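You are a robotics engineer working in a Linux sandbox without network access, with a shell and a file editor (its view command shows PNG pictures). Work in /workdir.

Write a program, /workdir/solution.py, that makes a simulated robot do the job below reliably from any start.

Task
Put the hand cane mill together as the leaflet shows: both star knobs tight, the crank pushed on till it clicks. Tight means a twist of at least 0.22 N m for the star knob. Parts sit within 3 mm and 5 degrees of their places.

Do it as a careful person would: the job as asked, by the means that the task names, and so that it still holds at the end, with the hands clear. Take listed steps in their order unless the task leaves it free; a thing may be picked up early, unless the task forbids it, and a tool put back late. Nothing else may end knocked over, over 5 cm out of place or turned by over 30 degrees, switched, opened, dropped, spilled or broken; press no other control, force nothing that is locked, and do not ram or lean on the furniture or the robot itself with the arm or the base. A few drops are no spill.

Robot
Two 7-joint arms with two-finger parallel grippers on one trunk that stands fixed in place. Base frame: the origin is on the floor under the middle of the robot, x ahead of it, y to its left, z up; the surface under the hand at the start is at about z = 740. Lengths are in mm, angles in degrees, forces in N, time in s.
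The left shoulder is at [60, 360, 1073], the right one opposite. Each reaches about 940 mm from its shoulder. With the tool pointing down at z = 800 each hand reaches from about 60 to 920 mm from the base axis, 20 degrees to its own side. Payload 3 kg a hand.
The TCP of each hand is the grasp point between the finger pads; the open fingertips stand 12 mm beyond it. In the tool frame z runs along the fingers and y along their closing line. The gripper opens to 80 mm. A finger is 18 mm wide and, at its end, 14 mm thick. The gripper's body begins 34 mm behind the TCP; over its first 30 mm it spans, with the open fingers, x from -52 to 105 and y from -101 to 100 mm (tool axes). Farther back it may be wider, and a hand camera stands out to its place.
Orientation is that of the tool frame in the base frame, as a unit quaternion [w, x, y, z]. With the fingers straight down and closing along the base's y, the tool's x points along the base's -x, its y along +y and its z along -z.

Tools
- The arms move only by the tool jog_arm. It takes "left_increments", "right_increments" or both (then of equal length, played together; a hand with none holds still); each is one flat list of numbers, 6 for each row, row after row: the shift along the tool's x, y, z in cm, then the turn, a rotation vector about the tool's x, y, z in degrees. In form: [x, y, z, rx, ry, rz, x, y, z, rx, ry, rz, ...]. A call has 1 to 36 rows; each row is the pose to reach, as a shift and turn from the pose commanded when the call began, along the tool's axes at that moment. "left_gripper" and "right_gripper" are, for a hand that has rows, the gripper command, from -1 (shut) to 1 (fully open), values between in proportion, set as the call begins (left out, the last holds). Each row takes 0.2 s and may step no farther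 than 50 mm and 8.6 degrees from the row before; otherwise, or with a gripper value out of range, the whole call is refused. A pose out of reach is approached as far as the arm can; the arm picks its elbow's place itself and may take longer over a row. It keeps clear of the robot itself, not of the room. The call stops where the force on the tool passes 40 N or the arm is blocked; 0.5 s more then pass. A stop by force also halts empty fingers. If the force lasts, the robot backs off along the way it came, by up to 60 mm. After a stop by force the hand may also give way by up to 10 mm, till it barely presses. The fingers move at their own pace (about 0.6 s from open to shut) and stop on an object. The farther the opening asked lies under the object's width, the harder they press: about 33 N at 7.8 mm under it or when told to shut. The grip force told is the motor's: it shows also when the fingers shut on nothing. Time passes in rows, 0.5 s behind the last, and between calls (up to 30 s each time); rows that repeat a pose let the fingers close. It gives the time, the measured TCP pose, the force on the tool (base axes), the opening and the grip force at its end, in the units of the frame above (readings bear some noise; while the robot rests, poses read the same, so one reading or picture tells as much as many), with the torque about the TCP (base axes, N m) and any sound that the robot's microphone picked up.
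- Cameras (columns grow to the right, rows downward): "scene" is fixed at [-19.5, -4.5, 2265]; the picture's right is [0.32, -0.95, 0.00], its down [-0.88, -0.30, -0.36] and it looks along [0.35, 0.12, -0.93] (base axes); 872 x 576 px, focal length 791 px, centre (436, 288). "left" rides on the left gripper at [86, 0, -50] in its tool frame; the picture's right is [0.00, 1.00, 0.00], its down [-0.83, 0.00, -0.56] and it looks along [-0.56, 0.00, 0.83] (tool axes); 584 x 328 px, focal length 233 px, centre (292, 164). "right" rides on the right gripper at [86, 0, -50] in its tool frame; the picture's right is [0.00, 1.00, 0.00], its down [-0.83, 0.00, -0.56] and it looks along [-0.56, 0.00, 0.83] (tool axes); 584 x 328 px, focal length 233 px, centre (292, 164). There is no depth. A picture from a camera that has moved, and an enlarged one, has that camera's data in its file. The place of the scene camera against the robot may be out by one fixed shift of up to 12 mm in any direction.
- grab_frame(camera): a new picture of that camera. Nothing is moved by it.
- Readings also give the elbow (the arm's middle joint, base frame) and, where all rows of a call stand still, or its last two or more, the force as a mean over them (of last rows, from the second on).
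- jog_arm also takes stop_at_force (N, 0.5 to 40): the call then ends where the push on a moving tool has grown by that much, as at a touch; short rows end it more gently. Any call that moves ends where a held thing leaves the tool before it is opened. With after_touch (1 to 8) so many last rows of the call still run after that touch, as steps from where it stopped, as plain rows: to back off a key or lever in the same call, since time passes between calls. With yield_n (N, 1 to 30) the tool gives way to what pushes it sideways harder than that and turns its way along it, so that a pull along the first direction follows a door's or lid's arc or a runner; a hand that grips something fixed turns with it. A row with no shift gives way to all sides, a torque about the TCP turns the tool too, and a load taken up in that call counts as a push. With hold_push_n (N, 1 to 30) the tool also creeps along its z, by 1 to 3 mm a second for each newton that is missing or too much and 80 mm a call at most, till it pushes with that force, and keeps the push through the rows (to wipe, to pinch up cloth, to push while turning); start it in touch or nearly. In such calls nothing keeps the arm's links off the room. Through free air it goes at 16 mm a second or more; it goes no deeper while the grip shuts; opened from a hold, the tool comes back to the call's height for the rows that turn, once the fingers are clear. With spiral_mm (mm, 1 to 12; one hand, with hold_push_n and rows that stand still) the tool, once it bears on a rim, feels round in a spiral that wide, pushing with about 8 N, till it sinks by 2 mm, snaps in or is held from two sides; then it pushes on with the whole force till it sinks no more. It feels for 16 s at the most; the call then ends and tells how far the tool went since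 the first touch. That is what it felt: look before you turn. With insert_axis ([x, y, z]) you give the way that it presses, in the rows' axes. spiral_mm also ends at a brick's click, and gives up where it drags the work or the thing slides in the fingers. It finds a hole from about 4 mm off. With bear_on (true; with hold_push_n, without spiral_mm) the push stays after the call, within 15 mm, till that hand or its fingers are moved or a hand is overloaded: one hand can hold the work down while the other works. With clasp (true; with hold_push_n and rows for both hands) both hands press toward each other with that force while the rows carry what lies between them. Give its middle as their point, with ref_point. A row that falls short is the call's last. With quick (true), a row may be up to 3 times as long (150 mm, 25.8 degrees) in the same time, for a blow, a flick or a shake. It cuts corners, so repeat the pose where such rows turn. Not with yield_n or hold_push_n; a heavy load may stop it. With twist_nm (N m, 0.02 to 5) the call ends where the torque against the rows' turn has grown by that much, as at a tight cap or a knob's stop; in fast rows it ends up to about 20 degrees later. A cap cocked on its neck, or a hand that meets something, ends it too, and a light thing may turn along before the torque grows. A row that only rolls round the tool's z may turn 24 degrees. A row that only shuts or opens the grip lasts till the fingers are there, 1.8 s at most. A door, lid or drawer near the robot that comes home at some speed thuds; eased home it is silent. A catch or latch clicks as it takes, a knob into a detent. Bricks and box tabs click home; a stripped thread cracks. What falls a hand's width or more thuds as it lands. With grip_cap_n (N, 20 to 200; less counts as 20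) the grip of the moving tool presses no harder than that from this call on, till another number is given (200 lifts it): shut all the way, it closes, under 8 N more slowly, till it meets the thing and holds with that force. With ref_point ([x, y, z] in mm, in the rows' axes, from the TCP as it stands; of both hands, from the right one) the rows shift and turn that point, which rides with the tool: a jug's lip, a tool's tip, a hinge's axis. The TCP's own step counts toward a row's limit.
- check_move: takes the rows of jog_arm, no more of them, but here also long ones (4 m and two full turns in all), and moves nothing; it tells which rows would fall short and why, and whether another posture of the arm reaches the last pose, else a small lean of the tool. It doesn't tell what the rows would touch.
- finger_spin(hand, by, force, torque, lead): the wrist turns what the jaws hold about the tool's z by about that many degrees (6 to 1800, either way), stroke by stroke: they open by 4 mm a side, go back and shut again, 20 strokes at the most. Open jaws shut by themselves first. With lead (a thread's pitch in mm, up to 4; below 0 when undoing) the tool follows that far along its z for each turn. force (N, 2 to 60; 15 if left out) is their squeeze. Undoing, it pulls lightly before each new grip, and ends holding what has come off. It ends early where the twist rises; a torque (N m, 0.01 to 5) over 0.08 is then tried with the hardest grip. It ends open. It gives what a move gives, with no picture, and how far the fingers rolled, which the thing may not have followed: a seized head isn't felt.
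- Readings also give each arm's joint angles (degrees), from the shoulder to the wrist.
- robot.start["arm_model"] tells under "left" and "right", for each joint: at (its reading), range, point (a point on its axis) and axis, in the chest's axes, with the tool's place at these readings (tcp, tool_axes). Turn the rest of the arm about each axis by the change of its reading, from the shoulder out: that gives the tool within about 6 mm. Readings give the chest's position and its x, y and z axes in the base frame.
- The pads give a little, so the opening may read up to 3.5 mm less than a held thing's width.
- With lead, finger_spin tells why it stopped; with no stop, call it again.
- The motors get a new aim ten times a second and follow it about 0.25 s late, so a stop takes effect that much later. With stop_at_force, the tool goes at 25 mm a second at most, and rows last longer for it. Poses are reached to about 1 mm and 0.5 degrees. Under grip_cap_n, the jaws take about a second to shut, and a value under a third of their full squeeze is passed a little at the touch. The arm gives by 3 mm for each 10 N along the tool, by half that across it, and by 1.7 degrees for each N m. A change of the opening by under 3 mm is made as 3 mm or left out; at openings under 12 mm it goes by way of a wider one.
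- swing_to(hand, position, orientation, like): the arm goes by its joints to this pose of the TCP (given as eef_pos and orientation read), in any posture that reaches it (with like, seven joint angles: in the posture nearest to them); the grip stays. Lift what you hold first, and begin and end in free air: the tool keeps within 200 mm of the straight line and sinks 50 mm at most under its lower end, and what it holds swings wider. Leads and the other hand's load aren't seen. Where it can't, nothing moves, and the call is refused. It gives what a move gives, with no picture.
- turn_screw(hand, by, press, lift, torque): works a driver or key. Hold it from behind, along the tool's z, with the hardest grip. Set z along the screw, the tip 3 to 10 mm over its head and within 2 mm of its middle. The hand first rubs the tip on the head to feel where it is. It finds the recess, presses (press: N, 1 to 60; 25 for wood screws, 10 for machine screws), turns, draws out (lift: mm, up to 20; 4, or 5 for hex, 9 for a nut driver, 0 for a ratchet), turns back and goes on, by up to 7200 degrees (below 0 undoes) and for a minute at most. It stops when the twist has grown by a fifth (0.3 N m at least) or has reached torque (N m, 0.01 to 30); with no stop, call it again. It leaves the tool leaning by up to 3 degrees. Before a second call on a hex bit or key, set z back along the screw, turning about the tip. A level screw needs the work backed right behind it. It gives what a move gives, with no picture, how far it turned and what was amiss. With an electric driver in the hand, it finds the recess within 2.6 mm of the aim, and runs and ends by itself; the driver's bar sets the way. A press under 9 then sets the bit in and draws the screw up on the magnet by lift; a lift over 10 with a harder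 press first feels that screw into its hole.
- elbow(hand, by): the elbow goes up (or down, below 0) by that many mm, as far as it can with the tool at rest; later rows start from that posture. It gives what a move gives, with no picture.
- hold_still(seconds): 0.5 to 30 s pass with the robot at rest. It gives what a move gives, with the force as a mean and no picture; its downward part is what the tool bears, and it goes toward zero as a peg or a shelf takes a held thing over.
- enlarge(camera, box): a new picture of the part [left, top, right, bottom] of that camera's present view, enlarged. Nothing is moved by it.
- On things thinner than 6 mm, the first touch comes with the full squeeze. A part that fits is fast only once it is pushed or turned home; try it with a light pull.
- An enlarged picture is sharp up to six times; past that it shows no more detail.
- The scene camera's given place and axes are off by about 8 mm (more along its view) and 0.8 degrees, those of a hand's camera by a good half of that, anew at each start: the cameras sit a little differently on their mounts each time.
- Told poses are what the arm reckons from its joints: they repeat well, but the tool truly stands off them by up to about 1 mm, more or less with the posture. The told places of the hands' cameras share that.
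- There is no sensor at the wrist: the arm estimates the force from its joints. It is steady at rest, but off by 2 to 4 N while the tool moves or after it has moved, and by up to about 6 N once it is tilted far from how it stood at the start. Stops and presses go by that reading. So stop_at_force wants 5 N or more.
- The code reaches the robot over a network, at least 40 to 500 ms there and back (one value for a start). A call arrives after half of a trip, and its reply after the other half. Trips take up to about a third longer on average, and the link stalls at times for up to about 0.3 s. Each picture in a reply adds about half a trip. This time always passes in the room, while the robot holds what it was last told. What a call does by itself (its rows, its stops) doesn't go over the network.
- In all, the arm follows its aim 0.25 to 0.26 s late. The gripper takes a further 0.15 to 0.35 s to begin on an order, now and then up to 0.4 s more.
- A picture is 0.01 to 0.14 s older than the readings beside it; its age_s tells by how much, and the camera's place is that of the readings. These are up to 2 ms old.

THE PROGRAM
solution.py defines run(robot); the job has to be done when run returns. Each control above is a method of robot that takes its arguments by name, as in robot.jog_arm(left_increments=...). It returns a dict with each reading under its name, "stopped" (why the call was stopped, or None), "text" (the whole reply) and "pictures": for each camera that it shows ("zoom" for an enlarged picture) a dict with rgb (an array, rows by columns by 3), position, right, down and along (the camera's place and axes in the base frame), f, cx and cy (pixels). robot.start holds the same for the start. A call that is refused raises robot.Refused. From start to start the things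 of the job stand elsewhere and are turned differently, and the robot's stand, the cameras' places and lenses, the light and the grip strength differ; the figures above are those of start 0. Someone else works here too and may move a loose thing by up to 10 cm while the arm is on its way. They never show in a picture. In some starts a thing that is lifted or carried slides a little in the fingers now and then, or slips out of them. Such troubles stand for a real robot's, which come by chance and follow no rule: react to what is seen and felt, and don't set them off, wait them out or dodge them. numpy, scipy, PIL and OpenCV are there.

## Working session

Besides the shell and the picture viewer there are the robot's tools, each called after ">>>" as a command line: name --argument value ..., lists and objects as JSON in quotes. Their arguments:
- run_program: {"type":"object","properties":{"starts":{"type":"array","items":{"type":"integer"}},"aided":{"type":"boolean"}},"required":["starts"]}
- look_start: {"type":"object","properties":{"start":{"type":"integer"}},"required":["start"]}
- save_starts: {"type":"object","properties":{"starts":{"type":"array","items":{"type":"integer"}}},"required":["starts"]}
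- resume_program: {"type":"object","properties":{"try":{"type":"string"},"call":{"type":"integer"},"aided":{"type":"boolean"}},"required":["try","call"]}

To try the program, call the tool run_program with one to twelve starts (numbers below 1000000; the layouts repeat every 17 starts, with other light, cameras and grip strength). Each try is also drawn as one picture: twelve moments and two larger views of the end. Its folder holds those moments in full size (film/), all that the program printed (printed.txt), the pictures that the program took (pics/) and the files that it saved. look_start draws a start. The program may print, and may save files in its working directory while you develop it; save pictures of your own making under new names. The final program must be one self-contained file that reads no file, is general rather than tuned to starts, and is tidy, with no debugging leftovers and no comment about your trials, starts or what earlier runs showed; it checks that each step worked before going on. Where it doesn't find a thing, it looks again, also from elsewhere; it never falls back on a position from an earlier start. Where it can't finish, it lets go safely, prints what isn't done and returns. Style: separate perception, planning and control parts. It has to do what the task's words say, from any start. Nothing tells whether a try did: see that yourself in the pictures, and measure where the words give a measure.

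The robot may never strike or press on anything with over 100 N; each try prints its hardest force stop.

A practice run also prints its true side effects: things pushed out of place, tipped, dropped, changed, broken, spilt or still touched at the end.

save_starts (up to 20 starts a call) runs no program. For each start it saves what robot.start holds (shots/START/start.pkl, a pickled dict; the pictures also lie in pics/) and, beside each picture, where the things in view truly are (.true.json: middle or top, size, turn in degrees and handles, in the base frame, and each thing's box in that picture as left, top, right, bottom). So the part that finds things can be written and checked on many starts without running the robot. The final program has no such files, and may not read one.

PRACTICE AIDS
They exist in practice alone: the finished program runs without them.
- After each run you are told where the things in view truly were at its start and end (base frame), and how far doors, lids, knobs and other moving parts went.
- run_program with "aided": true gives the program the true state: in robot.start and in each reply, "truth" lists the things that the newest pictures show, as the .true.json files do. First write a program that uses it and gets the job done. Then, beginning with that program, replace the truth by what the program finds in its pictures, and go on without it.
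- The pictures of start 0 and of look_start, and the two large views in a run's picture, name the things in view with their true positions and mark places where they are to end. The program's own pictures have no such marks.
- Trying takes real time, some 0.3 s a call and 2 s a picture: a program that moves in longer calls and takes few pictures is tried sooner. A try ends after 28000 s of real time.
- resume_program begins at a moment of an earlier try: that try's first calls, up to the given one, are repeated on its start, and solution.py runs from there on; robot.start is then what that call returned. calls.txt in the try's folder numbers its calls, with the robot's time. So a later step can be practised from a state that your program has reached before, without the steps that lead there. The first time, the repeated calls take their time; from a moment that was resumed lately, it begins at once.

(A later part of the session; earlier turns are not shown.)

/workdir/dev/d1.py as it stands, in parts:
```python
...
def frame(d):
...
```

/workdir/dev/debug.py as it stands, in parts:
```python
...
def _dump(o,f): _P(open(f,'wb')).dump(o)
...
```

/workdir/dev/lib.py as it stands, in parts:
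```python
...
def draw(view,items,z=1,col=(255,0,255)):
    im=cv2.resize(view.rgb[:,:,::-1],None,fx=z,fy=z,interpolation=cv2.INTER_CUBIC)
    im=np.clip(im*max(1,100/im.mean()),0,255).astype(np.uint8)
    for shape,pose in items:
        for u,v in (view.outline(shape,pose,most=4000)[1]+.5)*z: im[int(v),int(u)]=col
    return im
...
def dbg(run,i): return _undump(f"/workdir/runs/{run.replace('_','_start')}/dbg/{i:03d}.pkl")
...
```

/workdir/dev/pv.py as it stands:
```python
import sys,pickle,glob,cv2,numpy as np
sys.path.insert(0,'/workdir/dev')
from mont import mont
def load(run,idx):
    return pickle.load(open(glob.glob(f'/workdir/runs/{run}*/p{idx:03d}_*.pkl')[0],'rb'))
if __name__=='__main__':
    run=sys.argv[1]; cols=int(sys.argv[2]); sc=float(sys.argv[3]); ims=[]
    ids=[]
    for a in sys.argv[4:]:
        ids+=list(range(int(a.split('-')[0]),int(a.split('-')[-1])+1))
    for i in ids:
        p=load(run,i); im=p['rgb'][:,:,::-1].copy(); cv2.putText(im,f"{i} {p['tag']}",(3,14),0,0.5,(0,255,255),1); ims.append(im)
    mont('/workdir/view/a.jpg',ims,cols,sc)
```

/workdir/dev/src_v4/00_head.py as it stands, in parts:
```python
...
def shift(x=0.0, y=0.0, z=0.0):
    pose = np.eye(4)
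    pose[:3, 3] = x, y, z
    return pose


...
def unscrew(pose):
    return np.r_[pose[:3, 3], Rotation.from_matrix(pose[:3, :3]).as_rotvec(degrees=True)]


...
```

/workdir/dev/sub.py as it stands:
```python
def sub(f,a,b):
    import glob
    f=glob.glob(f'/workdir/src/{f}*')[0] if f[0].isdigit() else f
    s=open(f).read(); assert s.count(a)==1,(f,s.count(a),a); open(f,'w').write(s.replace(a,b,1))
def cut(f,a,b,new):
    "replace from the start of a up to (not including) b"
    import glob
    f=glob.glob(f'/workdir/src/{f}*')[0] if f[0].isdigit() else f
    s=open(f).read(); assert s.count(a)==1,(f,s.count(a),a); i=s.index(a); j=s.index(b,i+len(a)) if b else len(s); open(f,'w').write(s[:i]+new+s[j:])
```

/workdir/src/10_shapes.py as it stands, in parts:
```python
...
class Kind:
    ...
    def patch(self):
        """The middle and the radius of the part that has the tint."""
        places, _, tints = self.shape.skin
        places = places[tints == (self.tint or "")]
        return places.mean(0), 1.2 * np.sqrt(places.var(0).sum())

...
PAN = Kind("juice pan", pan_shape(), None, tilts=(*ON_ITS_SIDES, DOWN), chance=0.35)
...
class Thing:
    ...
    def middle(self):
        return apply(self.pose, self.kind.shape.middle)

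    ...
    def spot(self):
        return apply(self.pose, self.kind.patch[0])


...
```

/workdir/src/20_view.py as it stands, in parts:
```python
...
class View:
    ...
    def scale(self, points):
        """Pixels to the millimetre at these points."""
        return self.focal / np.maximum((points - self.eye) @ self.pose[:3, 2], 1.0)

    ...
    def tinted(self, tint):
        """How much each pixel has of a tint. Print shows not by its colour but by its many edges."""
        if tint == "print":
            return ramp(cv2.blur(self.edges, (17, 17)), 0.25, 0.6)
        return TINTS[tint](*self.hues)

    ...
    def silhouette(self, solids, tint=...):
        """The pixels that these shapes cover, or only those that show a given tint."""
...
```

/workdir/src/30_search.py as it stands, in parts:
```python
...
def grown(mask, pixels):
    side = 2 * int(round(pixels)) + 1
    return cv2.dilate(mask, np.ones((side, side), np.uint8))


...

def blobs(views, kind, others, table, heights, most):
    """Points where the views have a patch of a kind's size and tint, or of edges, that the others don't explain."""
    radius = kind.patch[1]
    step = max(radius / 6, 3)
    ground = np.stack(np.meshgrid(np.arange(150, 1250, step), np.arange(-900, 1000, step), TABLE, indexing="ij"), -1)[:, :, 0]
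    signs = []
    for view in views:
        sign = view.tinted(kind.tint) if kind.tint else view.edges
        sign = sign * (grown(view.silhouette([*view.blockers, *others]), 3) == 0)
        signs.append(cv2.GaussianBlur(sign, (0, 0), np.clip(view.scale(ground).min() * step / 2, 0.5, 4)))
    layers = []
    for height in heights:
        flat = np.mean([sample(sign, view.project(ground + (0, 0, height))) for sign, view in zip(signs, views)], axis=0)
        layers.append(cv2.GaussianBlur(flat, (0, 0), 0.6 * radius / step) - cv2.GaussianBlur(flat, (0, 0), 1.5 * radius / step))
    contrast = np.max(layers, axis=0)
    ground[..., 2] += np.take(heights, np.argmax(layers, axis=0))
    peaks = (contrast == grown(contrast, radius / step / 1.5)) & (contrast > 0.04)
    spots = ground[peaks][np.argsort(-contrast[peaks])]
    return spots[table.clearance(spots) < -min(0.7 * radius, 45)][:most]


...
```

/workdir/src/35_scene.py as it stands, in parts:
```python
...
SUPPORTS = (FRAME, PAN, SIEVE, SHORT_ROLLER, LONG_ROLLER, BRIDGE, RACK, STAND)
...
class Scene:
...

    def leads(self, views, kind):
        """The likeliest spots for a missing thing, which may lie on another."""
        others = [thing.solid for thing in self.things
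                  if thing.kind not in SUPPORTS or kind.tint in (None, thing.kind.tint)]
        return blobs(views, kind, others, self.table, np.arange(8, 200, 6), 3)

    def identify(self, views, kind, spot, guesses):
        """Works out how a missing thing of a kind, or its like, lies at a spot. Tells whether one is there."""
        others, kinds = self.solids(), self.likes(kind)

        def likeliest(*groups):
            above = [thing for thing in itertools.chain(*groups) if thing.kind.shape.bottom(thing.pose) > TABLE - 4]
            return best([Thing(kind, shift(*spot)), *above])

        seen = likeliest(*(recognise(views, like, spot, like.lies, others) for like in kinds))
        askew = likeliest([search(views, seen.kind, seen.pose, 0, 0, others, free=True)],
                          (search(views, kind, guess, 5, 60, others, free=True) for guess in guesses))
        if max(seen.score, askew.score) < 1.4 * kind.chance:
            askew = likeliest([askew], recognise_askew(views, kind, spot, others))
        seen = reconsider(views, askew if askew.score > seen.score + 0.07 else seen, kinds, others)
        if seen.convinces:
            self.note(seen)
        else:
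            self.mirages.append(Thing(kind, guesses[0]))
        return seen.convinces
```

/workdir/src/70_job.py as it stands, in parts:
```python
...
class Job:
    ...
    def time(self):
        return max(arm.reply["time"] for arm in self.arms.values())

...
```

```bash
cd /workdir && cat src/60_arm.py src/70_job.py
```

```text
# =============================================================================
# Control
# =============================================================================

TOUCH = 8.0
SHUT = 0.4


class Arm:
    """One arm with its gripper and camera. It keeps track of its pose and of what it holds."""

    def __init__(self, robot, hand):
        self.robot = robot
        self.hand = hand
        self.linkage = Linkage(robot.start, hand)
        self.camera = Camera(robot, hand)
        self.reply = robot.start
        self.pose = self.measured
        self.lens = inverse(self.pose) @ View(robot.start["pictures"][hand]).told
        self.held = None
        self.within = np.eye(4)
        outward = np.sign(self.linkage.shoulder[1])
        self.rest = shift(*self.linkage.shoulder + (40, 330 * outward, 60)) @ turn(z=60 * outward) @ DOWN
        self.lookout = shift(500, 120 + 180 * outward, TABLE + 700) @ turn(y=-15) @ turn(z=90) @ DOWN @ inverse(self.lens)

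    def reading(self, name):
        return np.array(self.reply[f"{self.hand}_{name}"])

    @property
    def measured(self):
        pose = shift(*self.reading("eef_pos"))
        pose[:3, :3] = Rotation.from_quat(np.roll(self.reading("orientation"), -1)).as_matrix()
        return pose

    @property
    def joints(self):
        return self.reading("joint angles")

    @property
    def opening(self):
        return round(float(self.reading("grip_width")), 1)

    @property
    def solids(self):
        return [self.linkage.solid(self.joints), (hand_shape(round(self.opening)), self.pose)]

    def call(self, control, **arguments):
        try:
            self.reply = getattr(self.robot, control)(**arguments)
        except self.robot.Refused as refusal:
            raise Setback(f"the {self.hand} arm refused a move: {refusal}") from refusal
        self.pose = self.measured
        if self.held:
            self.held.pose = self.pose @ self.within
            if self.opening <= SHUT:
                thing, self.held = self.held, None
                raise Mislaid(thing, "slipped out of the fingers")
        return self.reply["stopped"] or ""

    def heard(self, *sounds):
        return any(sound in (self.reply.get("heard") or "") for sound in sounds)

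    def is_at(self, pose, distance, angle):
        return np.less(apart(self.pose, pose), (distance, angle)).all()

    def jog(self, poses, stride=40.0, opening=None, **options):
        """Takes the tool through some poses and tells why it was stopped, if it was."""
        rows = []
        for start, end in zip([self.pose, *poses], poses):
            count = int(max(np.divide(apart(start, end), (stride, 8)))) + 1
            rows += [blend(start, end, (k + 1) / count) for k in range(count)]
        if opening is not None:
            options[f"{self.hand}_gripper"] = opening / 40 - 1
        batch = list(itertools.takewhile(lambda row: apart(self.pose, row)[1] < 170, rows[:36]))
        increments = np.array([unscrew(inverse(self.pose) @ row) for row in batch]) * [0.1, 0.1, 0.1, 1, 1, 1]
        stopped = self.call("jog_arm", **{f"{self.hand}_increments": increments.ravel().tolist()}, **options)
        if stopped or len(batch) == len(rows) or not self.is_at(batch[-1], 30, 6):
            return stopped
        return self.jog(rows[len(batch):], stride * 1.1, **options)

    def move(self, poses, stride=40.0, opening=None):
        """A move through free air."""
        stopped = self.jog(poses, stride, opening)
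        if stopped or not self.is_at(poses[-1], 6, 3):
            raise Setback(f"the {self.hand} hand did not arrive: {stopped or 'out of reach'}")

    def feel(self, poses, stride=5.0, force=TOUCH):
        """A slow move that ends at a touch. Tells how far short of its end it stayed."""
        stopped = self.jog(poses, stride, stop_at_force=force)
        short = apart(self.pose, poses[-1])[0]
        return short if stopped or short > 5 else 0.0

    def aim(self, pose, axis):
        """Brings the held part to a pose, most exactly across the axis along which it is to go on."""
        self.feel([pose @ inverse(self.within)] * 2)
        for _ in range(4):
            error = (pose - self.held.pose)[:3, 3]
            error -= axis * (error @ axis)
            if np.linalg.norm(error) < 0.45:
                return
            self.feel([shift(*error) @ self.pose])

    def slide(self, point, axis, stride, force=TOUCH):
        """Moves the held part along an axis till it is level with a point. Tells how much of the way is left."""
        self.feel([shift(*axis * self.way_left(point, axis)) @ self.pose], stride, force)
        return self.way_left(point, axis)

    def way_left(self, point, axis):
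        return (point - self.held.pose[:3, 3]) @ axis

    def spiral(self, axis, radius):
        """Feels round for the opening on whose rim the held part bears."""
        self.jog([self.pose] * 3, hold_push_n=TOUCH, spiral_mm=radius, insert_axis=(axis @ self.pose[:3, :3]).tolist())

    def swing(self, pose):
        """A move by the joints high over the table, which leaves the arm in an easy posture.
        Where the robot finds no such way, the hand first goes a part of it on an arc."""
        orientation = np.roll(Rotation.from_matrix(pose[:3, :3]).as_quat(), 1)
        for _ in range(8):
            try:
                return self.call("swing_to", hand=self.hand, position=pose[:3, 3].tolist(),
                                 orientation=orientation.tolist(), like=self.linkage.posture(pose).tolist())
            except Setback:
                self.move(self.linkage.way_across(self.joints, self.pose, pose)[:10])
                self.raise_elbow()

    def raise_elbow(self):
        if abs(self.joints[2]) > 25:
            self.call("elbow", hand=self.hand, by=300)

    def grasp(self, thing, grip):
        """Shuts the fingers and tells whether they hold something of the expected width."""
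        soft = thing.kind is BUFFER
        self.jog([self.pose], opening=0, grip_cap_n=20 if soft else 200)
        if max(grip.width - grip.play - (10 if soft else 4.5), SHUT) < self.opening < grip.width + grip.play + 3:
            x, _, z = (inverse(self.pose) @ thing.pose @ grip.pose)[:3, 3]
            self.held, self.within = thing, shift(x, 0, z) @ inverse(grip.pose)
        return self.held is not None

    def lift(self):
        self.move([shift(z=height) @ self.pose for height in (6, HOVER)], 15)

    def spin(self, twist):
        """Turns a knob down its thread. Tells why that was stopped, if it was."""
        self.held = None
        return self.call("finger_spin", hand=self.hand, by=1800, force=15, torque=twist, lead=PITCH)

    def release(self, opening):
        self.held = None
        self.jog([self.pose], opening=opening)

    def look(self, spot=None, radius=None):
        """A view of the hand's camera and, where that helps, an enlarged one round a spot."""
        view = self.camera.view()
        self.pose = view.told @ inverse(self.lens)
        if self.held:
            self.held.pose = self.pose @ self.within
        view.blockers = [(fingers_shape(self.opening), self.pose)]
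        close = view if spot is None else self.camera.close_up(view, spot, radius)
        return [view] if close is view else [view, close]


# =============================================================================
# Job
# =============================================================================

ATTEMPTS, PATIENCE = 30, 2000.0
TWIST, TIGHT_TWIST = 0.45, 0.3


class Job:
    def __init__(self, robot):
        self.arms = {hand: Arm(robot, hand) for hand in ("left", "right")}
        self.overhead = Camera(robot, "scene") if View(robot.start["pictures"]["scene"]).is_overhead() else None
        self.scene = Scene()
        self.planner = Planner(self.scene, {hand: arm.linkage for hand, arm in self.arms.items()})
        self.filled = {}
        self.fastened = set()
        self.transfer = None

    @property
    def time(self):
        return max(arm.reply["time"] for arm in self.arms.values())

    def arm_solids(self):
        return [solid for arm in self.arms.values() for solid in arm.solids]

    # Getting about

    def travel(self, arm, goal, opening=None):
        for other in self.arms.values():
            if other is not arm:
                self.park(other)
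        if arm.is_at(arm.rest, 20, 10):
            arm.swing(arm.linkage.aloft(goal))
        self.carry(arm, goal, opening)
        arm.raise_elbow()

    def carry(self, arm, goal, opening=None):
        carried = [(hand_shape(round(opening or arm.opening)), np.eye(4))]
        if arm.held:
            carried.append((arm.held.kind.shape, arm.within))
        way = route(arm.linkage, arm.joints, arm.pose, goal, carried, self.scene.solids(arm.held) + self.scene.strangers)
        arm.move(way, opening=opening)

    def park(self, arm):
        if not arm.is_at(arm.rest, 20, 10):
            self.carry(arm, arm.linkage.aloft(arm.pose))
            arm.swing(arm.rest)

    def park_both(self):
        for arm in self.arms.values():
            self.park(arm)

    # Finding things

    def overviews(self):
        """Cameras with their views of the whole table: the one overhead, if there is one, then the hands' from high up."""
        if self.overhead:
            self.park_both()
            yield self.overhead, self.overhead.view(self.arm_solids())
        for arm in sorted(self.arms.values(), key=lambda arm: -arm.camera.clarity):
            self.park_both()
            arm.release(80)
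            arm.swing(arm.lookout)
            yield arm.camera, arm.look()[0]

    def prepare(self):
        """Finds the frame, gauges the cameras on it and takes stock of the table."""
        if not any(self.scene.find_frame(camera, overview) and all(map(self.calibrate, self.arms.values()))
                   for camera, overview in self.overviews()):
            raise Setback("the mill's frame is not to be seen")
        self.park_both()
        if self.overhead and not self.overhead.align(self.overhead.view(self.arm_solids()), self.scene.frame):
            self.overhead = None
        for camera, overview in self.overviews():
            if self.scene.take_stock(camera, overview):
                break

    def calibrate(self, arm):
        """Finds the error of a hand's camera by looking at the frame from three sides."""
        frame, views = self.scene.frame, []
        facing = arm.linkage.bearing(frame.pose)[0]
        for angle, opening in ((-80, 70), (0, 40), (80, 16)):
            self.travel(arm, shift(*frame.pose[:3, 3]) @ turn(z=facing + angle) @ shift(-30, 0, 225) @ DOWN, opening)
            views += arm.look()
        correction, pose = calibrate(views, search(views[1:2], FRAME, frame.pose, 40, 6).pose)
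        seen = rated(views, FRAME, pose)
        if seen.convinces:
            arm.camera.correction = correction
            arm.camera.clarity = np.clip(arm.camera.clarity * seen.score / SHARP_MATCH, 0.6, 1)
            frame.pose = pose
        return seen.convinces

    def walk_round(self, thing):
        """Wide and close views of a hand camera from several sides of where a thing may be, the freest last."""
        arms = sorted(self.arms.values(), key=lambda arm: arm.linkage.bearing(thing.pose)[1] / arm.camera.clarity ** 2)
        arm, poses = max(((arm, self.planner.vantages(arm.hand, thing)) for arm in arms), key=lambda pair: len(pair[1]))
        looks = []
        for pose in reversed(poses):
            with suppress(Setback):
                self.travel(arm, pose, 80)
                looks.append(arm.look(thing.middle, thing.kind.shape.radius + 25))
        return [look[0] for look in looks], [look[-1] for look in looks]

    def examine(self, thing):
        """Works out how a part lies, given about where it is. Tells whether it is there."""
        homes = [seat.homes(self.scene)[0] for seat in self.open_seats() if seat.kind is thing.kind]
        guesses = [thing.pose, *(home for home in homes if apart(home, thing.pose)[0] < 40)]
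        _, views = self.walk_round(thing)
        self.scene.forget(thing)
        return bool(views) and self.scene.identify(views, thing.kind, thing.spot, guesses)

    def hunt(self, kind):
        """Looks for a missing part with the hand cameras, first where it was last and then all over the table."""
        def supposed(spot):
            return Thing(kind, shift(*spot - kind.patch[0]), doubtful=True)

        last = self.scene.last_seen.get(kind, self.scene.frame.middle)[:2]
        grid = itertools.product((450, 720), (-450, -150, 150, 450))
        for place in [last, *sorted(grid, key=lambda point: np.linalg.norm(point - last))]:
            views, _ = self.walk_round(supposed(np.r_[place, TABLE + 20]))
            if views and any(self.examine(supposed(spot)) for spot in self.scene.leads(views, kind)):
                return
        self.scene.mirages.clear()
        raise Setback(f"a {kind.name} is nowhere to be seen")

    def verify(self, kind):
        """Examines the doubtful parts of a kind. Tells whether none of that kind is missing then."""
        for thing in self.scene.loose(kind):
            if thing.doubtful and thing in self.scene.things:
                self.examine(thing)
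        return not self.scene.missing([kind])

    def account_for(self, kind):
        """Brings the scene up to date, till it is known how all parts of a kind lie."""
        glance = [(self.overhead, self.overhead.view(self.arm_solids()))] if self.overhead else []
        for camera, overview in itertools.chain(glance, self.overviews()):
            self.scene.refresh(camera, overview)
            if self.verify(kind):
                return
        for _ in self.scene.missing(family_of(kind)):
            if self.scene.missing([kind]):
                self.hunt(kind)

    # Handling parts

    def take(self, arm, transfer):
        """Takes hold of a part; tells whether it lay as the plan took it to."""
        thing, grip, hold = transfer.thing, transfer.grip, transfer.take
        thing.pose = hold.pose
        self.travel(arm, shift(z=HOVER) @ hold.pose @ grip.pose, hold.opening)
        views = arm.look(thing.middle, thing.kind.shape.radius + 12)
        seen = self.scene.inspect(views, thing)
        if not (seen.convinces or seen.score > FAIR_MATCH and in_place(seen.pose, [thing.pose])):
            raise Mislaid(thing, "is no longer as it was")
        if seen.kind is not thing.kind or apart(seen.pose, thing.pose)[1] > 45:
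            self.examine(thing)
            return False
        thing.pose = hold.pose = seen.pose
        tool = thing.pose @ grip.pose
        for other in self.scene.things:
            if other.loose and other is not thing and room(hand_shape(hold.opening), tool, [other.solid], 12) < 12:
                self.scene.touch_up(views[:1], other)
        if np.isinf(crowding(hold.opening, tool, self.scene.solids(thing)) + self.planner.strain(arm.hand, tool)):
            return False
        if arm.feel([shift(z=HOVER) @ tool, tool]) > 2 or not arm.grasp(thing, grip):
            arm.release(hold.opening)
            raise Mislaid(thing, "was not where the fingers reached for it")
        return True

    def sight(self, arm):
        """Measures how the held part sits in the fingers. Gives the views, or none if they don't show it."""
        thing = arm.held
        views = arm.look(thing.middle, thing.kind.shape.radius + 8)
        seen = held_pose(views, thing, arm.pose, arm.opening, self.scene.solids(thing))
        if seen.score < FAIR_MATCH:
            return []
        thing.pose, arm.within = seen.pose, inverse(arm.pose) @ seen.pose
        return views

    def put_down(self, arm, grip, hold):
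        thing, tool = arm.held, hold.pose @ grip.pose
        self.travel(arm, shift(z=45) @ tool)
        seen = self.sight(arm) and grip.play < ROUGH
        if seen and workable(true := hold.pose @ inverse(arm.within), hold.opening):
            tool = true
        arm.feel([shift(z=30) @ tool, shift(z=-1) @ tool], 3)
        arm.release(hold.opening)
        thing.doubtful = not seen or hold.pose[2, 2] < 0.999 or not in_place(thing.pose, [hold.pose])
        thing.pose = hold.pose
        arm.move([shift(z=HOVER) @ tool], 20)

    def guide(self, arm, start, end):
        """Moves the held part straight from one pose to another, feeling for the way where it catches."""
        axis = unit((end - start)[:3, 3])
        arm.aim(start, axis)
        for radius in (3, 5, None):
            left = arm.slide(end[:3, 3], axis, 5 if apart(start, end)[0] > 30 else 2.5)
            if left < (3 + PITCH if arm.held.kind is KNOB else 3):
                return
            if radius:
                arm.spiral(axis, radius)
        raise Setback(f"the {arm.held.kind.name} stuck {left:.0f} mm short of where it was to go")

    def bring_home(self, arm, transfer, way_out):
        """Takes the held part from station to station into its seat, and notes the way out."""
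        base, seat, thing = self.scene.fitted(transfer.seat.base), transfer.seat, transfer.thing
        place = inverse(base.pose) @ transfer.leave.pose
        arm.lift()
        self.travel(arm, base.pose @ shift(*seat.stations[0]) @ place @ inverse(arm.within))
        for here, there in zip(seat.stations, seat.stations[1:]):
            way_out.insert(0, arm.pose)
            views = self.sight(arm)
            tool, solids = transfer.leave.pose @ inverse(arm.within), self.scene.solids(thing)
            if not views or np.isinf(release_height(seat, tool, transfer.leave.opening, solids, gap=-0.5)):
                raise Setback(f"the {thing.kind.name} does not sit in the fingers as it should")
            if there is seat.stations[-1] and seat.slide:
                there = (*there[:2], min(release_height(seat, tool, transfer.leave.opening, solids), seat.slide) or -1)
            origin = self.scene.remeasure(views, base)
            self.guide(arm, origin @ shift(*here) @ place, origin @ shift(*there) @ place)

    def centre(self, arm):
        """Moves the held pan or sieve round its play about the frame's middle, and sets it down there.
        That takes the pan off a lug on which it may rest, and the sieve nudges it into the middle."""
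        middle = self.scene.remeasure(self.sight(arm) or arm.look(), self.scene.frame) @ PAN_SEAT.pose
        if arm.held.kind is SIEVE:
            self.scene.fitted(PAN).pose = middle
            middle = middle @ self.transfer.seat.pose
        home = min(arm.held.kind.twins(middle), key=lambda twin: apart(twin, arm.held.pose)[1])
        corners = [home @ shift(1.8 * x, 1.5 * y, 1) for x, y in ((1, 1), (-1, 1), (-1, -1), (1, -1))]
        arm.feel([corner @ inverse(arm.within) for corner in corners for _ in range(3)], force=12)
        arm.aim(home @ shift(z=1), home[:3, 2])
        arm.slide(apply(home, (0, 0, -0.5)), -home[:3, 2], 2)

    def screw_on(self, arm):
        """Spins the held knob down its stud till it is tight."""
        knob = arm.held
        stopped = next(filter(None, (arm.spin(TWIST) for _ in range(5))), "")
        slip = re.search(r"at about ([\d.]+) N m", stopped)
        if not (float(slip[1]) >= TIGHT_TWIST if slip else "torque" in stopped):
            raise Mislaid(knob, "did not come tight")

    def tuck_in(self, arm):
        """Dips one corner of the held cover into its pocket, slides it against the rim and stands the cover up."""
        for side in SIDES * 2:
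            views = self.sight(arm)
            if not views:
                break
            home = self.scene.remeasure(views, self.scene.frame) @ self.transfer.seat.pose
            arm.feel([pose @ inverse(arm.within) for pose in tucking(home, side) for _ in range(2)], 2.5, 12)
            if arm.way_left(home[:3, 3], -home[:3, 2]) < 2.2:
                return
            arm.feel([shift(z=12) @ arm.pose])
        raise Setback("the gear cover did not go into its pocket")

    def push_on(self, arm):
        """Pushes the held crank on till it snaps, then draws the roller back to the middle of its play."""
        home = self.transfer.leave.pose
        axis = home[:3, 1]
        for force in (30, 36):
            arm.slide(home[:3, 3] + 28 * axis, axis, 1.5, force)
            if arm.heard("snap", "click"):
                arm.feel([shift(*-2 * axis) @ arm.pose] * 3)
                if not arm.heard("pop"):
                    return
        raise Setback("the crank did not click")

    def insert(self, arm, transfer):
        """Fits the held part. A knob that already sits on its stud is only turned."""
        seat, thing, way_out = transfer.seat, transfer.thing, []
        try:
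            if thing.kind is not KNOB or np.linalg.norm((thing.pose - transfer.leave.pose)[:2, 3]) > 3:
                self.bring_home(arm, transfer, way_out)
            finishes = {PAN: self.centre, SIEVE: self.centre, KNOB: self.screw_on, COVER: self.tuck_in, CRANK: self.push_on}
            if thing.kind in finishes:
                finishes[thing.kind](arm)
                self.fastened.add(seat)
        except Setback:
            if arm.held and way_out:
                arm.feel(way_out, force=25)
            raise
        arm.release(transfer.leave.opening)
        thing.pose = seat.homes(self.scene)[0]
        rise = max(TABLE + ABOVE_ALL + 25 - arm.pose[2, 3], 40)
        arm.move([arm.pose @ shift(z=-5), arm.pose @ shift(z=-rise)], 15)
        self.check(arm, seat, thing)

    def check(self, arm, seat, thing):
        """Looks whether a part is in its seat, if need be from other sides."""
        for pose in [None, *self.planner.vantages(arm.hand, thing)]:
            if pose is not None:
                self.travel(arm, pose, 80)
            views = arm.look(thing.middle, thing.kind.shape.radius + 8)
            if self.scene.confirm(views, thing, seat.homes(self.scene)):
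                return self.fill(seat, thing)
        raise Mislaid(thing, "is not to be seen in its place")

    def fill(self, seat, thing):
        thing.loose, self.filled[seat] = False, thing
        if thing.kind not in (PAN, KNOB, CRANK):
            thing.pose = seat.homes(self.scene)[0]

    # The steps

    def open_seats(self):
        """The empty seats of the first step that is not done."""
        return next(filter(None, ([seat for seat in step if seat not in self.filled] for step in LEAFLET_STEPS)), [])

    def advance(self, seats):
        """Does the next thing towards filling some seats."""
        kind = seats[0].kind
        self.account_for(kind)
        for seat, thing in itertools.product(seats, self.scene.loose(kind)):
            if any(in_place(twin, seat.homes(self.scene)) for twin in kind.twins(thing.pose)):
                if seat in self.fastened or kind not in (KNOB, CRANK):
                    return self.fill(seat, thing)
        self.transfer = transfer = self.planner.next_transfer(seats)
        arm = self.arms[transfer.hand]
        if transfer.thing.doubtful:
            self.examine(transfer.thing)
        elif not self.take(arm, transfer):
            return
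        elif transfer.seat:
            self.insert(arm, transfer)
        else:
            arm.lift()
            self.put_down(arm, transfer.grip, transfer.leave)

    def recover(self):
        """Puts down what a hand still holds, and gets the arms out of the way."""
        for arm in self.arms.values():
            if arm.held:
                self.put_down(arm, self.transfer.grip, self.planner.refuge(self.transfer))
        self.park_both()

    def do_step(self, step):
        setback, deadline = None, self.time + PATIENCE
        for _ in range(ATTEMPTS):
            try:
                if setback:
                    self.recover()
                self.advance(self.open_seats())
                setback = None
            except Setback as latest:
                setback = latest
                if isinstance(setback, Mislaid):
                    self.scene.forget(setback.thing)
            if all(seat in self.filled for seat in step):
                return
            if self.time > deadline:
                break
        raise setback or Setback(f"the {step[0].kind.name} could not be brought to hand")

    def assemble(self):
        self.prepare()
        while step := self.open_seats():
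            self.do_step(step)

    def stand_clear(self):
        """Sets down whatever is still held and takes the hands away."""
        try:
            self.recover()
        except Setback:
            for arm in self.arms.values():
                with suppress(Setback):
                    if arm.held:
                        arm.feel([at_height(arm.pose, TABLE)])
                        arm.release(min(arm.opening + 12, 80))
                    arm.jog([at_height(arm.pose, TABLE + 340)], 15)


def run(robot):
    job = Job(robot)
    try:
        job.assemble()
    except Setback as setback:
        print(f"Stopped: {setback}.")
    finally:
        job.stand_clear()
        undone = [seat.kind.name for step in LEAFLET_STEPS for seat in step if seat not in job.filled]
        print(f"Not fitted: {', '.join(undone)}." if undone else "The mill is put together.")
```

```bash
cd /workdir && cat dev/c4.py | head -40; echo ------; cat dev/c5.py | head -40; echo -----; cat dev/s2.py; echo ----; cat dev/lib.py; echo ----; cat dev/p2.py
```

```text
from lib import *; from lib import _undump
class Cam:
    def close_up(s,v,*a): return v
for f in sorted(glob.glob('/workdir/runs/0[23][578]*/state00*.pkl')):
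    j=_undump(f); j.overhead=getattr(j,'overhead',getattr(j,'camera',None)); s=j.scene; d=os.path.dirname(f); r=d.split('/')[-1].replace('start',''); seen=set()
    for g in sorted(glob.glob(d+'/pics/0[0-9][0-9]_*.json')):
        name=os.path.basename(g)[:-5]; cam=name.split('_')[1]
        if 'true' in name or cam=='zoom' or name.startswith('000') or cam in seen: continue
        pic=picture(r,name)
        if pic['position'][2]<1300 or (cam=='scene' and not j.overhead): continue
        seen.add(cam); c=j.overhead if cam=='scene' else j.arms[cam].camera
        v=View(pic,c.correction,c.clarity)
        if cam!='scene': v.blockers=[(fingers_shape(80),v.told@inverse(j.arms[cam].lens))]
        t0=time.time(); found=survey(Cam(),v,[LEAFLET],[t for t in s.things if t.kind in(FRAME,COVER,BRIDGE)],s.table)
        print(r,cam,*[(V((p:=inverse(s.frame.pose)@t.pose)[:2,3],0),round(heading(p)),'%.2f'%t.score,'%.2f'%tint_score(v,LEAFLET,t.pose)) for t in found],'%.1fs'%(time.time()-t0))
------
from lib import *; from lib import _undump
class Cam:
    def close_up(s,v,*a): return v
for d in sorted(glob.glob('/workdir/runs/02[457]_*')):
    r=d.split('/')[-1].replace('start','')
    g=[g for g in sorted(glob.glob(d+'/pics/0[0-9][0-9]_scene.json')) if '000_' not in g][0]
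    v=View(picture(r,os.path.basename(g)[:-5])); found=survey(Cam(),v,[LEAFLET],[],Shape([box((200,1100),(-600,850),1000)]))
    print(r,*[(V(t.pose[:2,3],0),round(heading(t.pose)),'%.2f'%t.score) for t in found],end=' | ')
-----
# offline stock-taking on saved tiles: s2.py RUN_START ...
from lib import *; from lib import _undump
class FakeCam(Camera):
    def __init__(c,run,name):
        c.name=name; c.ov,big,c.frame=_undump(f"runs/{run.replace('_','_start')}/tiles_{name}.pkl"); c.big=cv2.imdecode(big,1); c.n=0
    def close_up(c,ov,spot,radius):
        zoom=min(ov.size[1]/(2*radius*ov.scale(spot)),4)
        if zoom<1.4: return ov
        c.n+=1; half=ov.size/zoom/2; m=np.clip(ov.project(spot),half,ov.size-half); x0,y0,x1,y1=[int(4*e) for e in (*m-half,*m+half)]
        v=View.__new__(View); k=zoom/4; v.rgb=cv2.resize(c.big[y0:y1,x0:x1],None,fx=k,fy=k,interpolation=cv2.INTER_LINEAR)
        v.told,v.pose,v.clarity,v.blockers=ov.told,ov.pose,ov.clarity,ov.blockers; v.focal=ov.focal*zoom; v.centre=((ov.centre+.5)*4-(x0,y0))*k-.5; v.size=np.array(v.rgb.shape[1::-1]); return v
if __name__=='__main__':
  ims=[]
  for run in sys.argv[1:]:
    for name in('scene','left','right'):
      if not os.path.exists(f"runs/{run.replace('_','_start')}/tiles_{name}.pkl"): continue
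      c=FakeCam(run,name); sc=Scene(); sc.frame=c.frame; sc.things=[c.frame]; T=truth(int(run.split('_')[1])); t=time.time(); sc.take_stock(c,c.ov); out=[]; worst=0
      for th in sc.things:
        m=[x for x in T if x['name']==th.kind.name]
        if m:
            x=min(m,key=lambda x:np.linalg.norm(x['centre']-th.middle)); p=th.kind.period; a=(heading(th.pose)-x['yaw']+p/2)%p-p/2; d=np.linalg.norm(th.middle-x['centre'])
            if abs(a)>4 or d>7 or th.score<1.2*th.kind.chance: out.append(f"{th.kind.name[:6]} {th.score:.2f} {V(th.middle-x['centre'],0)} {a:.0f}")
            else: worst=max(worst,d)
      print(run,name,'missing',[k.name[:6] for f in FAMILIES for k in sc.missing(f)],out,'err %.1f'%worst,'zooms',c.n,'%.0fs'%(time.time()-t),'table',V(sc.table.corners.min(0)[:2],0),V(sc.table.corners.max(0)[:2],0),[(V(sh.middle[:2],0),round(sh.radius)) for sh,_ in sc.strangers],flush=True)
      ims.append(cv2.resize(draw(c.ov,sc.solids()+sc.strangers,2),(584,328),interpolation=cv2.INTER_AREA))
  while len(ims)%3: ims.append(ims[0]*0)
  cv2.imwrite('view/a.jpg',np.vstack([np.hstack(ims[i:i+3]) for i in range(0,len(ims),3)]))
----
import sys,glob,pickle,json,time,os; sys.path.insert(0,'/workdir/dev')
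from pv import load; from mont import mont
for f in sorted(glob.glob('/workdir/src/*.py')): exec(compile(open(f).read(),f,'exec'))
np.set_printoptions(suppress=True,precision=2,linewidth=170)
def draw(view,items,z=1,col=(255,0,255)):
    im=cv2.resize(view.rgb[:,:,::-1],None,fx=z,fy=z,interpolation=cv2.INTER_CUBIC)
    im=np.clip(im*max(1,100/im.mean()),0,255).astype(np.uint8)
    for shape,pose in items:
        for u,v in (view.outline(shape,pose,most=4000)[1]+.5)*z: im[int(v),int(u)]=col
    return im
def scene_pics(s):
    return [pickle.load(open(f,'rb')) for f in sorted(glob.glob(f'/workdir/runs/007_start{s}/p0*.pkl'))]
def truth(s): return json.load(open(f'/workdir/shots/{s}/pics/000_scene.true.json'))['things']

_dbg=open('/workdir/dev/debug.py').read(); exec(_dbg[:_dbg.index('_run=run')])
def dbg(run,i): return _undump(f"/workdir/runs/{run.replace('_','_start')}/dbg/{i:03d}.pkl")
def level(p,z): return shift(*p[:2,3],z)@turn(z=heading(p))
V=_v
import re
def entries(run,pat):
    for f in sorted(glob.glob(f'/workdir/runs/{run}_start*/log.txt')):
        r=f.split('/')[-2].replace('start','')
        for l in open(f):
            if re.match(pat,l) and (m:=re.search(r'<(\d+)>',l)): yield r,int(m[1]),l.strip()
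def picture(run,name):
    f=f"/workdir/runs/{run.replace('_','_start')}/pics/{name}"; j=json.load(open(f+'.json')); j['rgb']=cv2.imread(f+'.png')[:,:,::-1].copy(); return j
----
from lib import *; from lib import _undump
st=pickle.load(open('shots/0/start.pkl','rb')); L={h:Linkage(st,h) for h in('left','right')}
def at_step(s,i):
    sc=_undump(f'dev/scene{s}.pkl')
    for step in LEAFLET_STEPS[:i]:
        for seat in step:
            th=sc.loose(seat.kind)[0]; th.pose=seat.homes(sc)[0]; th.loose=False
    return sc
def settle_(th):
    r=nearest_rest(th); tw=max(th.kind.twins(th.pose),key=lambda t:t[2,:3]@r[2,:3])
    m=th.middle; R=tipped(tw[:3,:3]@r[2,:3]); th.pose=shift(z=TABLE)@th.kind.shape.grounded(shift(*m)@R@shift(*-m)@tw)
def chain(sc,seats):
    pl=Planner(sc,L); out=[]; seats=list(seats)
    for n in range(10):
        try: p=pl.next_transfer(seats)
        except Setback as e: return out+['FAIL']
        out.append(f"{p.hand[0]}{p.take.cost:.0f}" if p.seat else f"[{p.thing.kind.name[:3]}:{p.hand[0]}{p.take.cost:.0f} w{p.grip.width:.0f} t{lean(p.take.pose@p.grip.pose):.0f}>{lean(p.leave.pose@p.grip.pose):.0f}]")
        p.thing.pose=p.leave.pose
        if p.seat:
            p.thing.loose=False; seats.remove(p.seat)
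            if not seats: return out
        else: settle_(p.thing)
    return out+['LOOP']
if __name__=='__main__':
  rng=np.random.default_rng(int(sys.argv[1])); mode=sys.argv[2]
  for i in map(int,sys.argv[3:]):
    kind=LEAFLET_STEPS[i][0].kind
    for j,rest in enumerate(kind.rests):
      for rep in range(2):
        s=rng.integers(12); sc=at_step(s,i); seats=list(LEAFLET_STEPS[i])
        if len(seats)>1:
            seat=seats.pop(rng.integers(2)); th=sc.loose(kind)[0]; th.pose=seat.homes(sc)[0]; th.loose=False
        th=sc.loose(kind)[0]; c=th.middle if mode=='own' else sc.frame.middle
        while True:
            p=shift(*c[:2]+rng.uniform(-1,1,2)*(100 if mode=='own' else 170),TABLE)@turn(z=rng.uniform(0,360))@rest
            if room(kind.shape,p,sc.solids(th),3)>1 and sc.table.clearance(p[None,:3,3])[0]<-30: break
        th.pose=p; t=time.time(); r=chain(sc,seats)
        print(kind.name[:6],j,'s',s,V(apply(inverse(sc.frame.pose),p[:3,3])[:2] if mode!='own' else p[:2,3],0),' '.join(r),'%.0fs'%(time.time()-t),flush=True)
```

```bash
cd /workdir && (time dev/py dev/s2.py 035_18 036_0 036_19 036_22 036_24 036_25 036_30) 2>&1 | tail -40
```

```text
035_18 left missing ['low be', 'pulp s'] [] err 4.8 zooms 29 10s table [229 -590] [1006 695] [('[908 -436]', 182), ('[875 573]', 171)]
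035_18 right missing [] [] err 2.0 zooms 28 9s table [237 -569] [1006 702] [('[903 -448]', 159), ('[879 552]', 187)]
036_0 scene missing [] ['gear c 0.52 [-2 1 1] -179'] err 3.5 zooms 31 12s table [193 -483] [1052 834] [('[929 668]', 174), ('[891 -353]', 140)]
036_0 left missing [] [] err 3.9 zooms 26 9s table [181 -519] [1039 835] [('[883 619]', 231), ('[886 -364]', 182), ('[475 -410]', 267)]
036_0 right missing ['long r', 'low be'] ['gear c 0.89 [0 -2 1] -180', 'pinned 0.47 [1 -1 -0] 1'] err 3.8 zooms 37 14s table [192 -471] [1053 844] [('[934 644]', 197), ('[890 -362]', 153), ('[280 135]', 88)]
036_19 left missing ['star k'] ['long r 0.39 [7 -1 -0] 1'] err 3.7 zooms 38 11s table [268 -515] [1114 795] [('[1001 636]', 166), ('[950 -375]', 180)]
036_19 right missing ['pinned', 'juice '] ['low be 0.47 [2 -1 -0] 1'] err 5.0 zooms 30 10s table [266 -503] [1114 804] [('[1000 610]', 193), ('[952 -393]', 158), ('[788 -16]', 83)]
036_22 scene missing [] [] err 3.0 zooms 28 12s table [254 -502] [1138 831] [('[944 699]', 171), ('[1029 -330]', 150)]
036_22 left missing [] ['long r 0.44 [-76 -29 -0] -1', 'short  0.37 [83 31 -0] -2'] err 4.4 zooms 29 11s table [263 -499] [1138 824] [('[1024 -314]', 177), ('[943 691]', 170)]
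036_22 right missing ['long r', 'juice '] ['gear c 0.75 [1 3 1] -179', 'pinned 0.43 [1 1 -0] -1'] err 4.0 zooms 46 17s table [260 -488] [1137 838] [('[1019 -330]', 161), ('[939 668]', 202)]
036_24 left missing [] [] err 4.4 zooms 29 10s table [225 -621] [1071 678] [('[964 -451]', 184), ('[915 555]', 167)]
036_24 right missing ['juice '] ['pinned 0.46 [3 -2 -0] 0'] err 5.9 zooms 36 11s table [226 -611] [1071 680] [('[965 -472]', 160), ('[916 533]', 183)]
036_25 scene missing [] ['tall b 0.44 [-1 1 0] 1'] err 5.0 zooms 24 11s table [252 -477] [1079 820] [('[941 694]', 157), ('[976 -332]', 138)]
036_25 left missing ['rubber', 'tall b'] [] err 3.1 zooms 37 12s table [258 -466] [1079 811] [('[970 -320]', 174), ('[941 682]', 169)]
036_25 right missing ['pinned'] ['gear c 0.75 [0 9 1] 0'] err 5.5 zooms 31 10s table [256 -463] [1079 827] [('[967 -338]', 160), ('[919 168]', 188), ('[923 665]', 202)]
036_30 left missing ['star k'] [] err 4.7 zooms 40 11s table [178 -601] [1058 717] [('[932 551]', 169), ('[884 -454]', 179), ('[564 629]', 101), ('[293 362]', 86)]
036_30 right missing ['rubber', 'low be', 'tall b', 'juice '] ['gear c 0.42 [6 22 1] -179', 'long r 0.25 [3 -2 -0] -0'] err 3.1 zooms 43 15s table [183 -593] [1059 730] [('[939 543]', 181), ('[887 -477]', 157)]

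real	3m18.502s
user	3m17.960s
sys	0m0.360s
```

```bash
cd /workdir && (timeout 500 dev/py dev/c4.py 2>&1 | cut -c1-90 | paste - - | column -t -s$'\t' | tail -50) & (cd /workdir && timeout 500 dev/py dev/c5.py 2>&1 | tail -5); wait
```

```text
024_0 ('[825 200]', -5, '0.46') | 024_10 ('[858 210]', 8, '0.52') | 024_12 ('[799 49]', 6, '0.40') | 024_13 ('[784 187]', -1, '0.55') | 024_14 ('[852 269]', 0, '0.31') | 024_15 ('[910 124]', -7, '0.33') | 024_16 ('[804 240]', -1, '0.44') | 024_3 ('[819 309]', 12, '0.53') | 025_0 ('[825 200]', -5, '0.46') | 025_12 ('[799 49]', 6, '0.40') | 025_13 ('[784 187]', -1, '0.55') | 025_14 ('[852 269]', 0, '0.31') | 025_15 ('[910 124]', -7, '0.33') | 025_16 ('[804 240]', -1, '0.44') | 025_2 ('[888 240]', -5, '0.55') | 025_4 ('[770 76]', 1, '0.45') | 027_1 ('[780 82]', 0, '0.56') | 027_10 ('[858 210]', 8, '0.52') | 027_11 ('[813 184]', -7, '0.45') | 027_3 ('[819 309]', 12, '0.53') | 027_5 ('[895 85]', 7, '0.56') | 027_6 ('[847 151]', 7, '0.24') | 027_7 ('[844 106]', -1, '0.43') | 027_8 ('[868 302]', 2, '0.54') | 027_9 ('[873 111]', 2, '0.46') | bash: column: command not found
```

```bash
cd /workdir && sed -i 's#runs/0\[23\]\[578\]\*#runs/03[789]*#' dev/c4.py && timeout 550 dev/py dev/c4.py 2>&1 | tr -d "'()," | cut -c1-60 | paste - - - | tail -50
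```

```text
037_17 scene [288 23] -2 0.51 0.57 0.2s	037_18 left [251 -17] 0 0.48 0.57 0.2s	037_18 right [242 -21] 1 0.32 0.57 0.2s
037_19 left [274 63] -3 0.53 0.65 0.2s	037_19 right [274 63] -2 0.52 0.69 0.2s	037_20 scene [270 61] 12 0.49 0.53 0.2s
037_22 scene [285 -109] 2 0.41 0.55 0.2s	037_22 right [277 -108] 2 0.53 0.65 0.2s	037_22 left [276 -108] 1 0.64 0.67 0.3s
037_23 left [266 83] 9 0.51 0.58 0.2s	037_23 right [266 83] 9 0.51 0.59 0.2s	037_24 left [265 30] -3 0.36 0.58 0.2s
037_25 scene [287 101] 0 0.38 0.56 0.2s	037_25 right [466 160] 126 0.22 0.51 0.2s	037_30 left [236 90] 3 0.38 0.57 0.2s
037_30 right [237 89] 4 0.42 0.57 0.2s	038_21 scene [268 -69] 2 0.44 0.55 0.2s	038_26 scene [288 37] 3 0.30 0.53 0.2s
038_27 scene [287 -14] 2 0.54 0.63 0.2s	038_28 scene [269 44] -5 0.43 0.48 0.2s	038_29 scene [256 -66] 4 0.45 0.51 0.2s
038_31 scene [279 8] -5 0.46 0.60 0.2s	038_32 scene [285 -5] -1 0.27 0.52 0.2s	038_33 scene [298 50] -2 0.34 0.66 0.2s
038_35 left [249 -19] -1 0.47 0.58 0.2s	038_35 right [238 -22] 0 0.38 0.56 0.2s	038_44 left [284 -14] 2 0.36 0.56 0.2s
038_44 right [290 -15] 5 0.31 0.55 0.2s	039_15 scene [288 -3] -3 0.48 0.57 0.2s	039_15 left [283 -5] -3 0.47 0.64 0.2s
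039_19 left [275 61] -2 0.53 0.65 0.2s	039_19 right [274 63] -2 0.53 0.70 0.2s	039_23 left [267 84] 9 0.49 0.57 0.2s
039_23 right [266 85] 9 0.48 0.58 0.2s	039_26 scene [288 37] 3 0.30 0.53 0.2s	039_28 scene [269 44] -5 0.43 0.48 0.2s
039_3 scene [267 53] 13 0.33 0.63 0.2s	039_32 scene [285 -5] -1 0.27 0.52 0.2s	039_33 scene [298 50] -2 0.34 0.66 0.2s
039_4 scene [266 -69] 1 0.39 0.54 0.2s	039_7 scene [274 32] -2 0.41 0.53 0.3s	
```

```bash
cd /workdir && cat > /tmp/e.py <<'EOF'
from sub import *
sub('30','''def blobs(views, kind, others, table, heights, most):
    """Points where the views have a patch of a kind's size and tint, or of edges, that the others don't explain."""
''','''def hints(view, kind, others):
    """How much each pixel hints at a kind, beyond what the others explain. Bare steel has no tint,
    and shows by its edges or by hiding something green."""
    solids = [*view.blockers, *others]
    free = grown(view.silhouette(solids), 3) == 0
    if kind.tint:
        return view.tinted(kind.tint) * free
    return view.edges * free + (1 - view.tinted("green")) * (grown(1 - view.silhouette(solids, "green"), 2) == 0)


def blobs(views, kind, others, table, heights, most):
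    """Points where the views hint at a kind over a patch of its size."""
''')
sub('30','''    signs = []
    for view in views:
        sign = view.tinted(kind.tint) if kind.tint else view.edges
        sign = sign * (grown(view.silhouette([*view.blockers, *others]), 3) == 0)
        signs.append(cv2.GaussianBlur(sign, (0, 0), np.clip(view.scale(ground).min() * step / 2, 0.5, 4)))
''','''    signs = [cv2.GaussianBlur(hints(view, kind, others), (0, 0), np.clip(view.scale(ground).min() * step / 2, 0.5, 4))
             for view in views]
''')
EOF
dev/py /tmp/e.py; cat > /tmp/t.py <<'EOF'
from lib import *
views,(scene,kind)=dbg('039_33',6)
print(len(views),kind.name,[t.kind.name for t in scene.things])
for v in views: v.__dict__.pop('hidden',None)
print(scene.leads(views,PAN))
print(blobs(views,PAN,scene.solids(),scene.table,np.arange(8,200,6),8))
ims=[np.hstack([v.rgb[:,:,::-1],cv2.cvtColor(np.uint8(np.clip(hints(v,PAN,scene.solids()),0,1)*255),cv2.COLOR_GRAY2BGR)]) for v in views]
cv2.imwrite('view/a.jpg',np.vstack(ims))
EOF
dev/py /tmp/t.py
```

```text
3 juice pan ['frame', 'gear cover', 'bridge plate', 'leaflet', 'rubber buffer', 'rubber buffer', 'star knob', 'star knob', 'short roller', 'roller rack', 'tall bearing block', 'pinned bearing block', 'tall bearing block', 'low bearing block', 'low bearing block', 'pinned bearing block', 'crank', 'pulp sieve', 'bridge stand', 'long roller']
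[[ 969.78 -321.33  760.  ]
 [ 333.25 -359.91  796.  ]
 [ 352.53 -311.68  814.  ]]
[[ 969.78 -321.33  760.  ]
 [ 333.25 -359.91  796.  ]
 [ 352.53 -311.68  814.  ]
 [ 612.94  180.19  790.  ]
 [ 487.56  170.54  916.  ]
 [ 448.98   -3.06  928.  ]
 [ 815.47  103.03  754.  ]]
```

View /workdir/view/a.jpg

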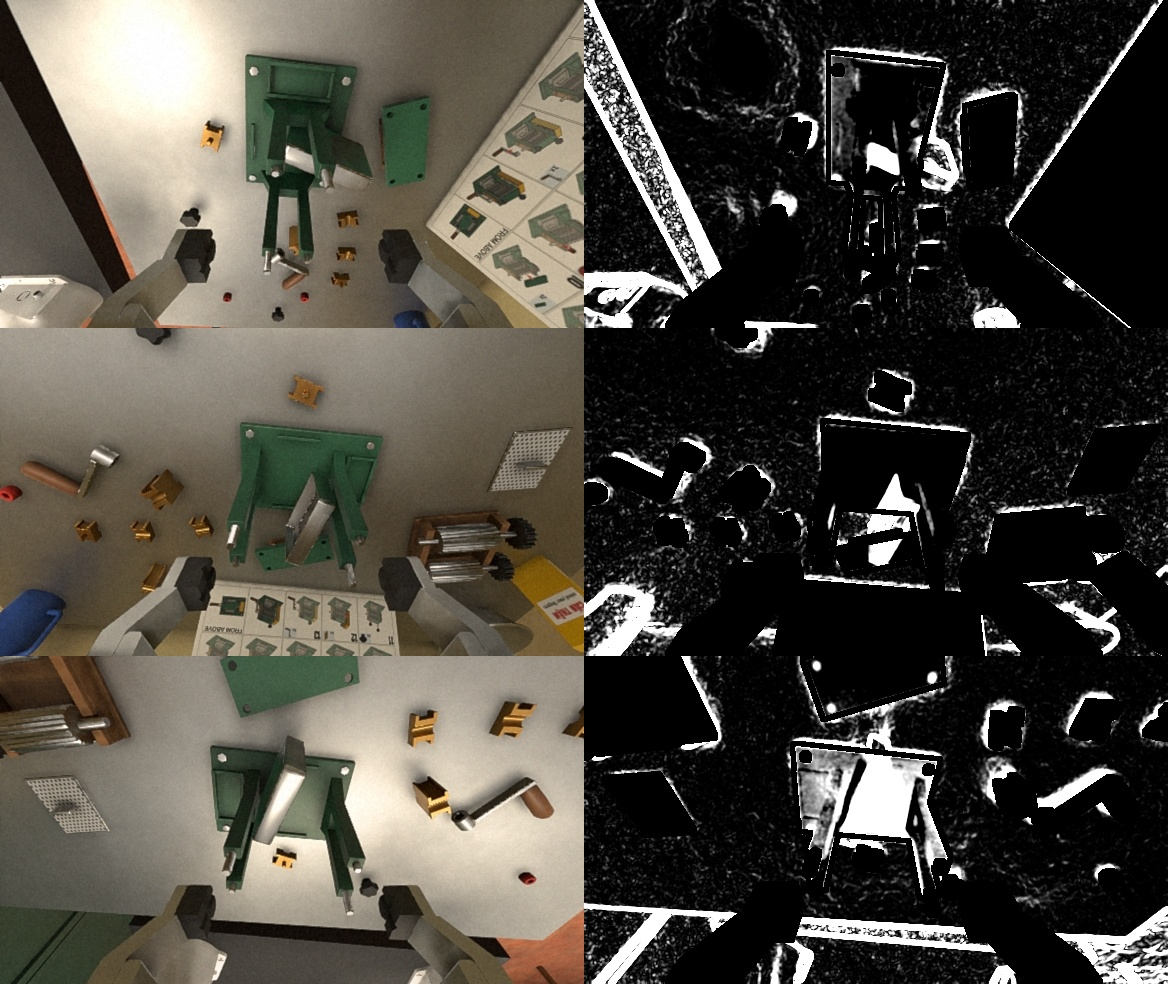

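```bash
cd /workdir && cat > /tmp/e.py <<'EOF'
from sub import *
cut('35','    def leads(self, views, kind):','    def identify(','''    def leads(self, views, kind, place):
        """The likeliest spots round a place for a missing thing, which may lie on another."""
        others = [thing.solid for thing in self.things if thing.kind not in SUPPORTS or kind.tint in (None, thing.kind.tint)]
        ruled_out = [mirage.spot for mirage in self.mirages if mirage.kind is kind]
        return [spot for spot in blobs(views, kind, others, self.table, np.arange(8, 200, 6), 10)
                if np.linalg.norm(spot[:2] - place) < (500 if kind.tint else 220)
                and all(np.linalg.norm(spot - other) > 10 for other in ruled_out)][:3]

''')
sub('70','self.scene.leads(views, kind))','self.scene.leads(views, kind, place))')
EOF
dev/py /tmp/e.py; grep -n "leads" dev/*.py | head; cat > /tmp/t.py <<'EOF'
from lib import *
views,(scene,kind)=dbg('039_33',6)
L=scene.leads(views,PAN,scene.frame.middle[:2]); print(L)
t=time.time(); ok=scene.identify(views,PAN,L[0],[shift(*L[0]-PAN.patch[0])]); th=scene.things[-1]
print(ok,th.kind.name,th.score,th.middle,unscrew(th.pose),time.time()-t)
cv2.imwrite('view/a.jpg',np.hstack([draw(v,[th.solid],2)[:600,300:900] for v in views]))
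from lib import _dump
_dump('/tmp/pan_scene.pkl',scene)
EOF
grep -n "def _dump" -A3 dev/debug.py; dev/py /tmp/t.py
```

```text
dev/ev.py:14:        elif l.startswith('leads'): e='leads'
dev/hooks.py:18:_wrap(Scene,'leads',None,lambda r,b,s,views,kind:_log('leads',kind.name[:6],[_v(p,0) for p in r],_shot('leads',views,[],(s,kind))))
52:def _dump(o,f): _P(open(f,'wb')).dump(o)
53-def _undump(f,robot=None): u=_U(open(f,'rb')); u.robot=robot; return u.load()
54-def _shot(tag,views,solids,data=None):
55-    _os.makedirs('dbg',exist_ok=True); _G.img+=1; ims=[]
[array([612.94, 180.19, 790.  ]), array([487.56, 170.54, 916.  ]), array([448.98,  -3.06, 928.  ])]
True juice pan 0.5008223691026871 [590.76 192.53 797.82] [593.6  203.93 798.19  57.18 -79.94  61.77] 14.560198307037354Traceback (most recent call last):
  File "/tmp/t.py", line 8, in <module>
    _dump('/tmp/pan_scene.pkl',scene)
    ~~~~~^^^^^^^^^^^^^^^^^^^^^^^^^^^^
  File "<string>", line 52, in _dump
TypeError: expected str, bytes or os.PathLike object, not Scene
```

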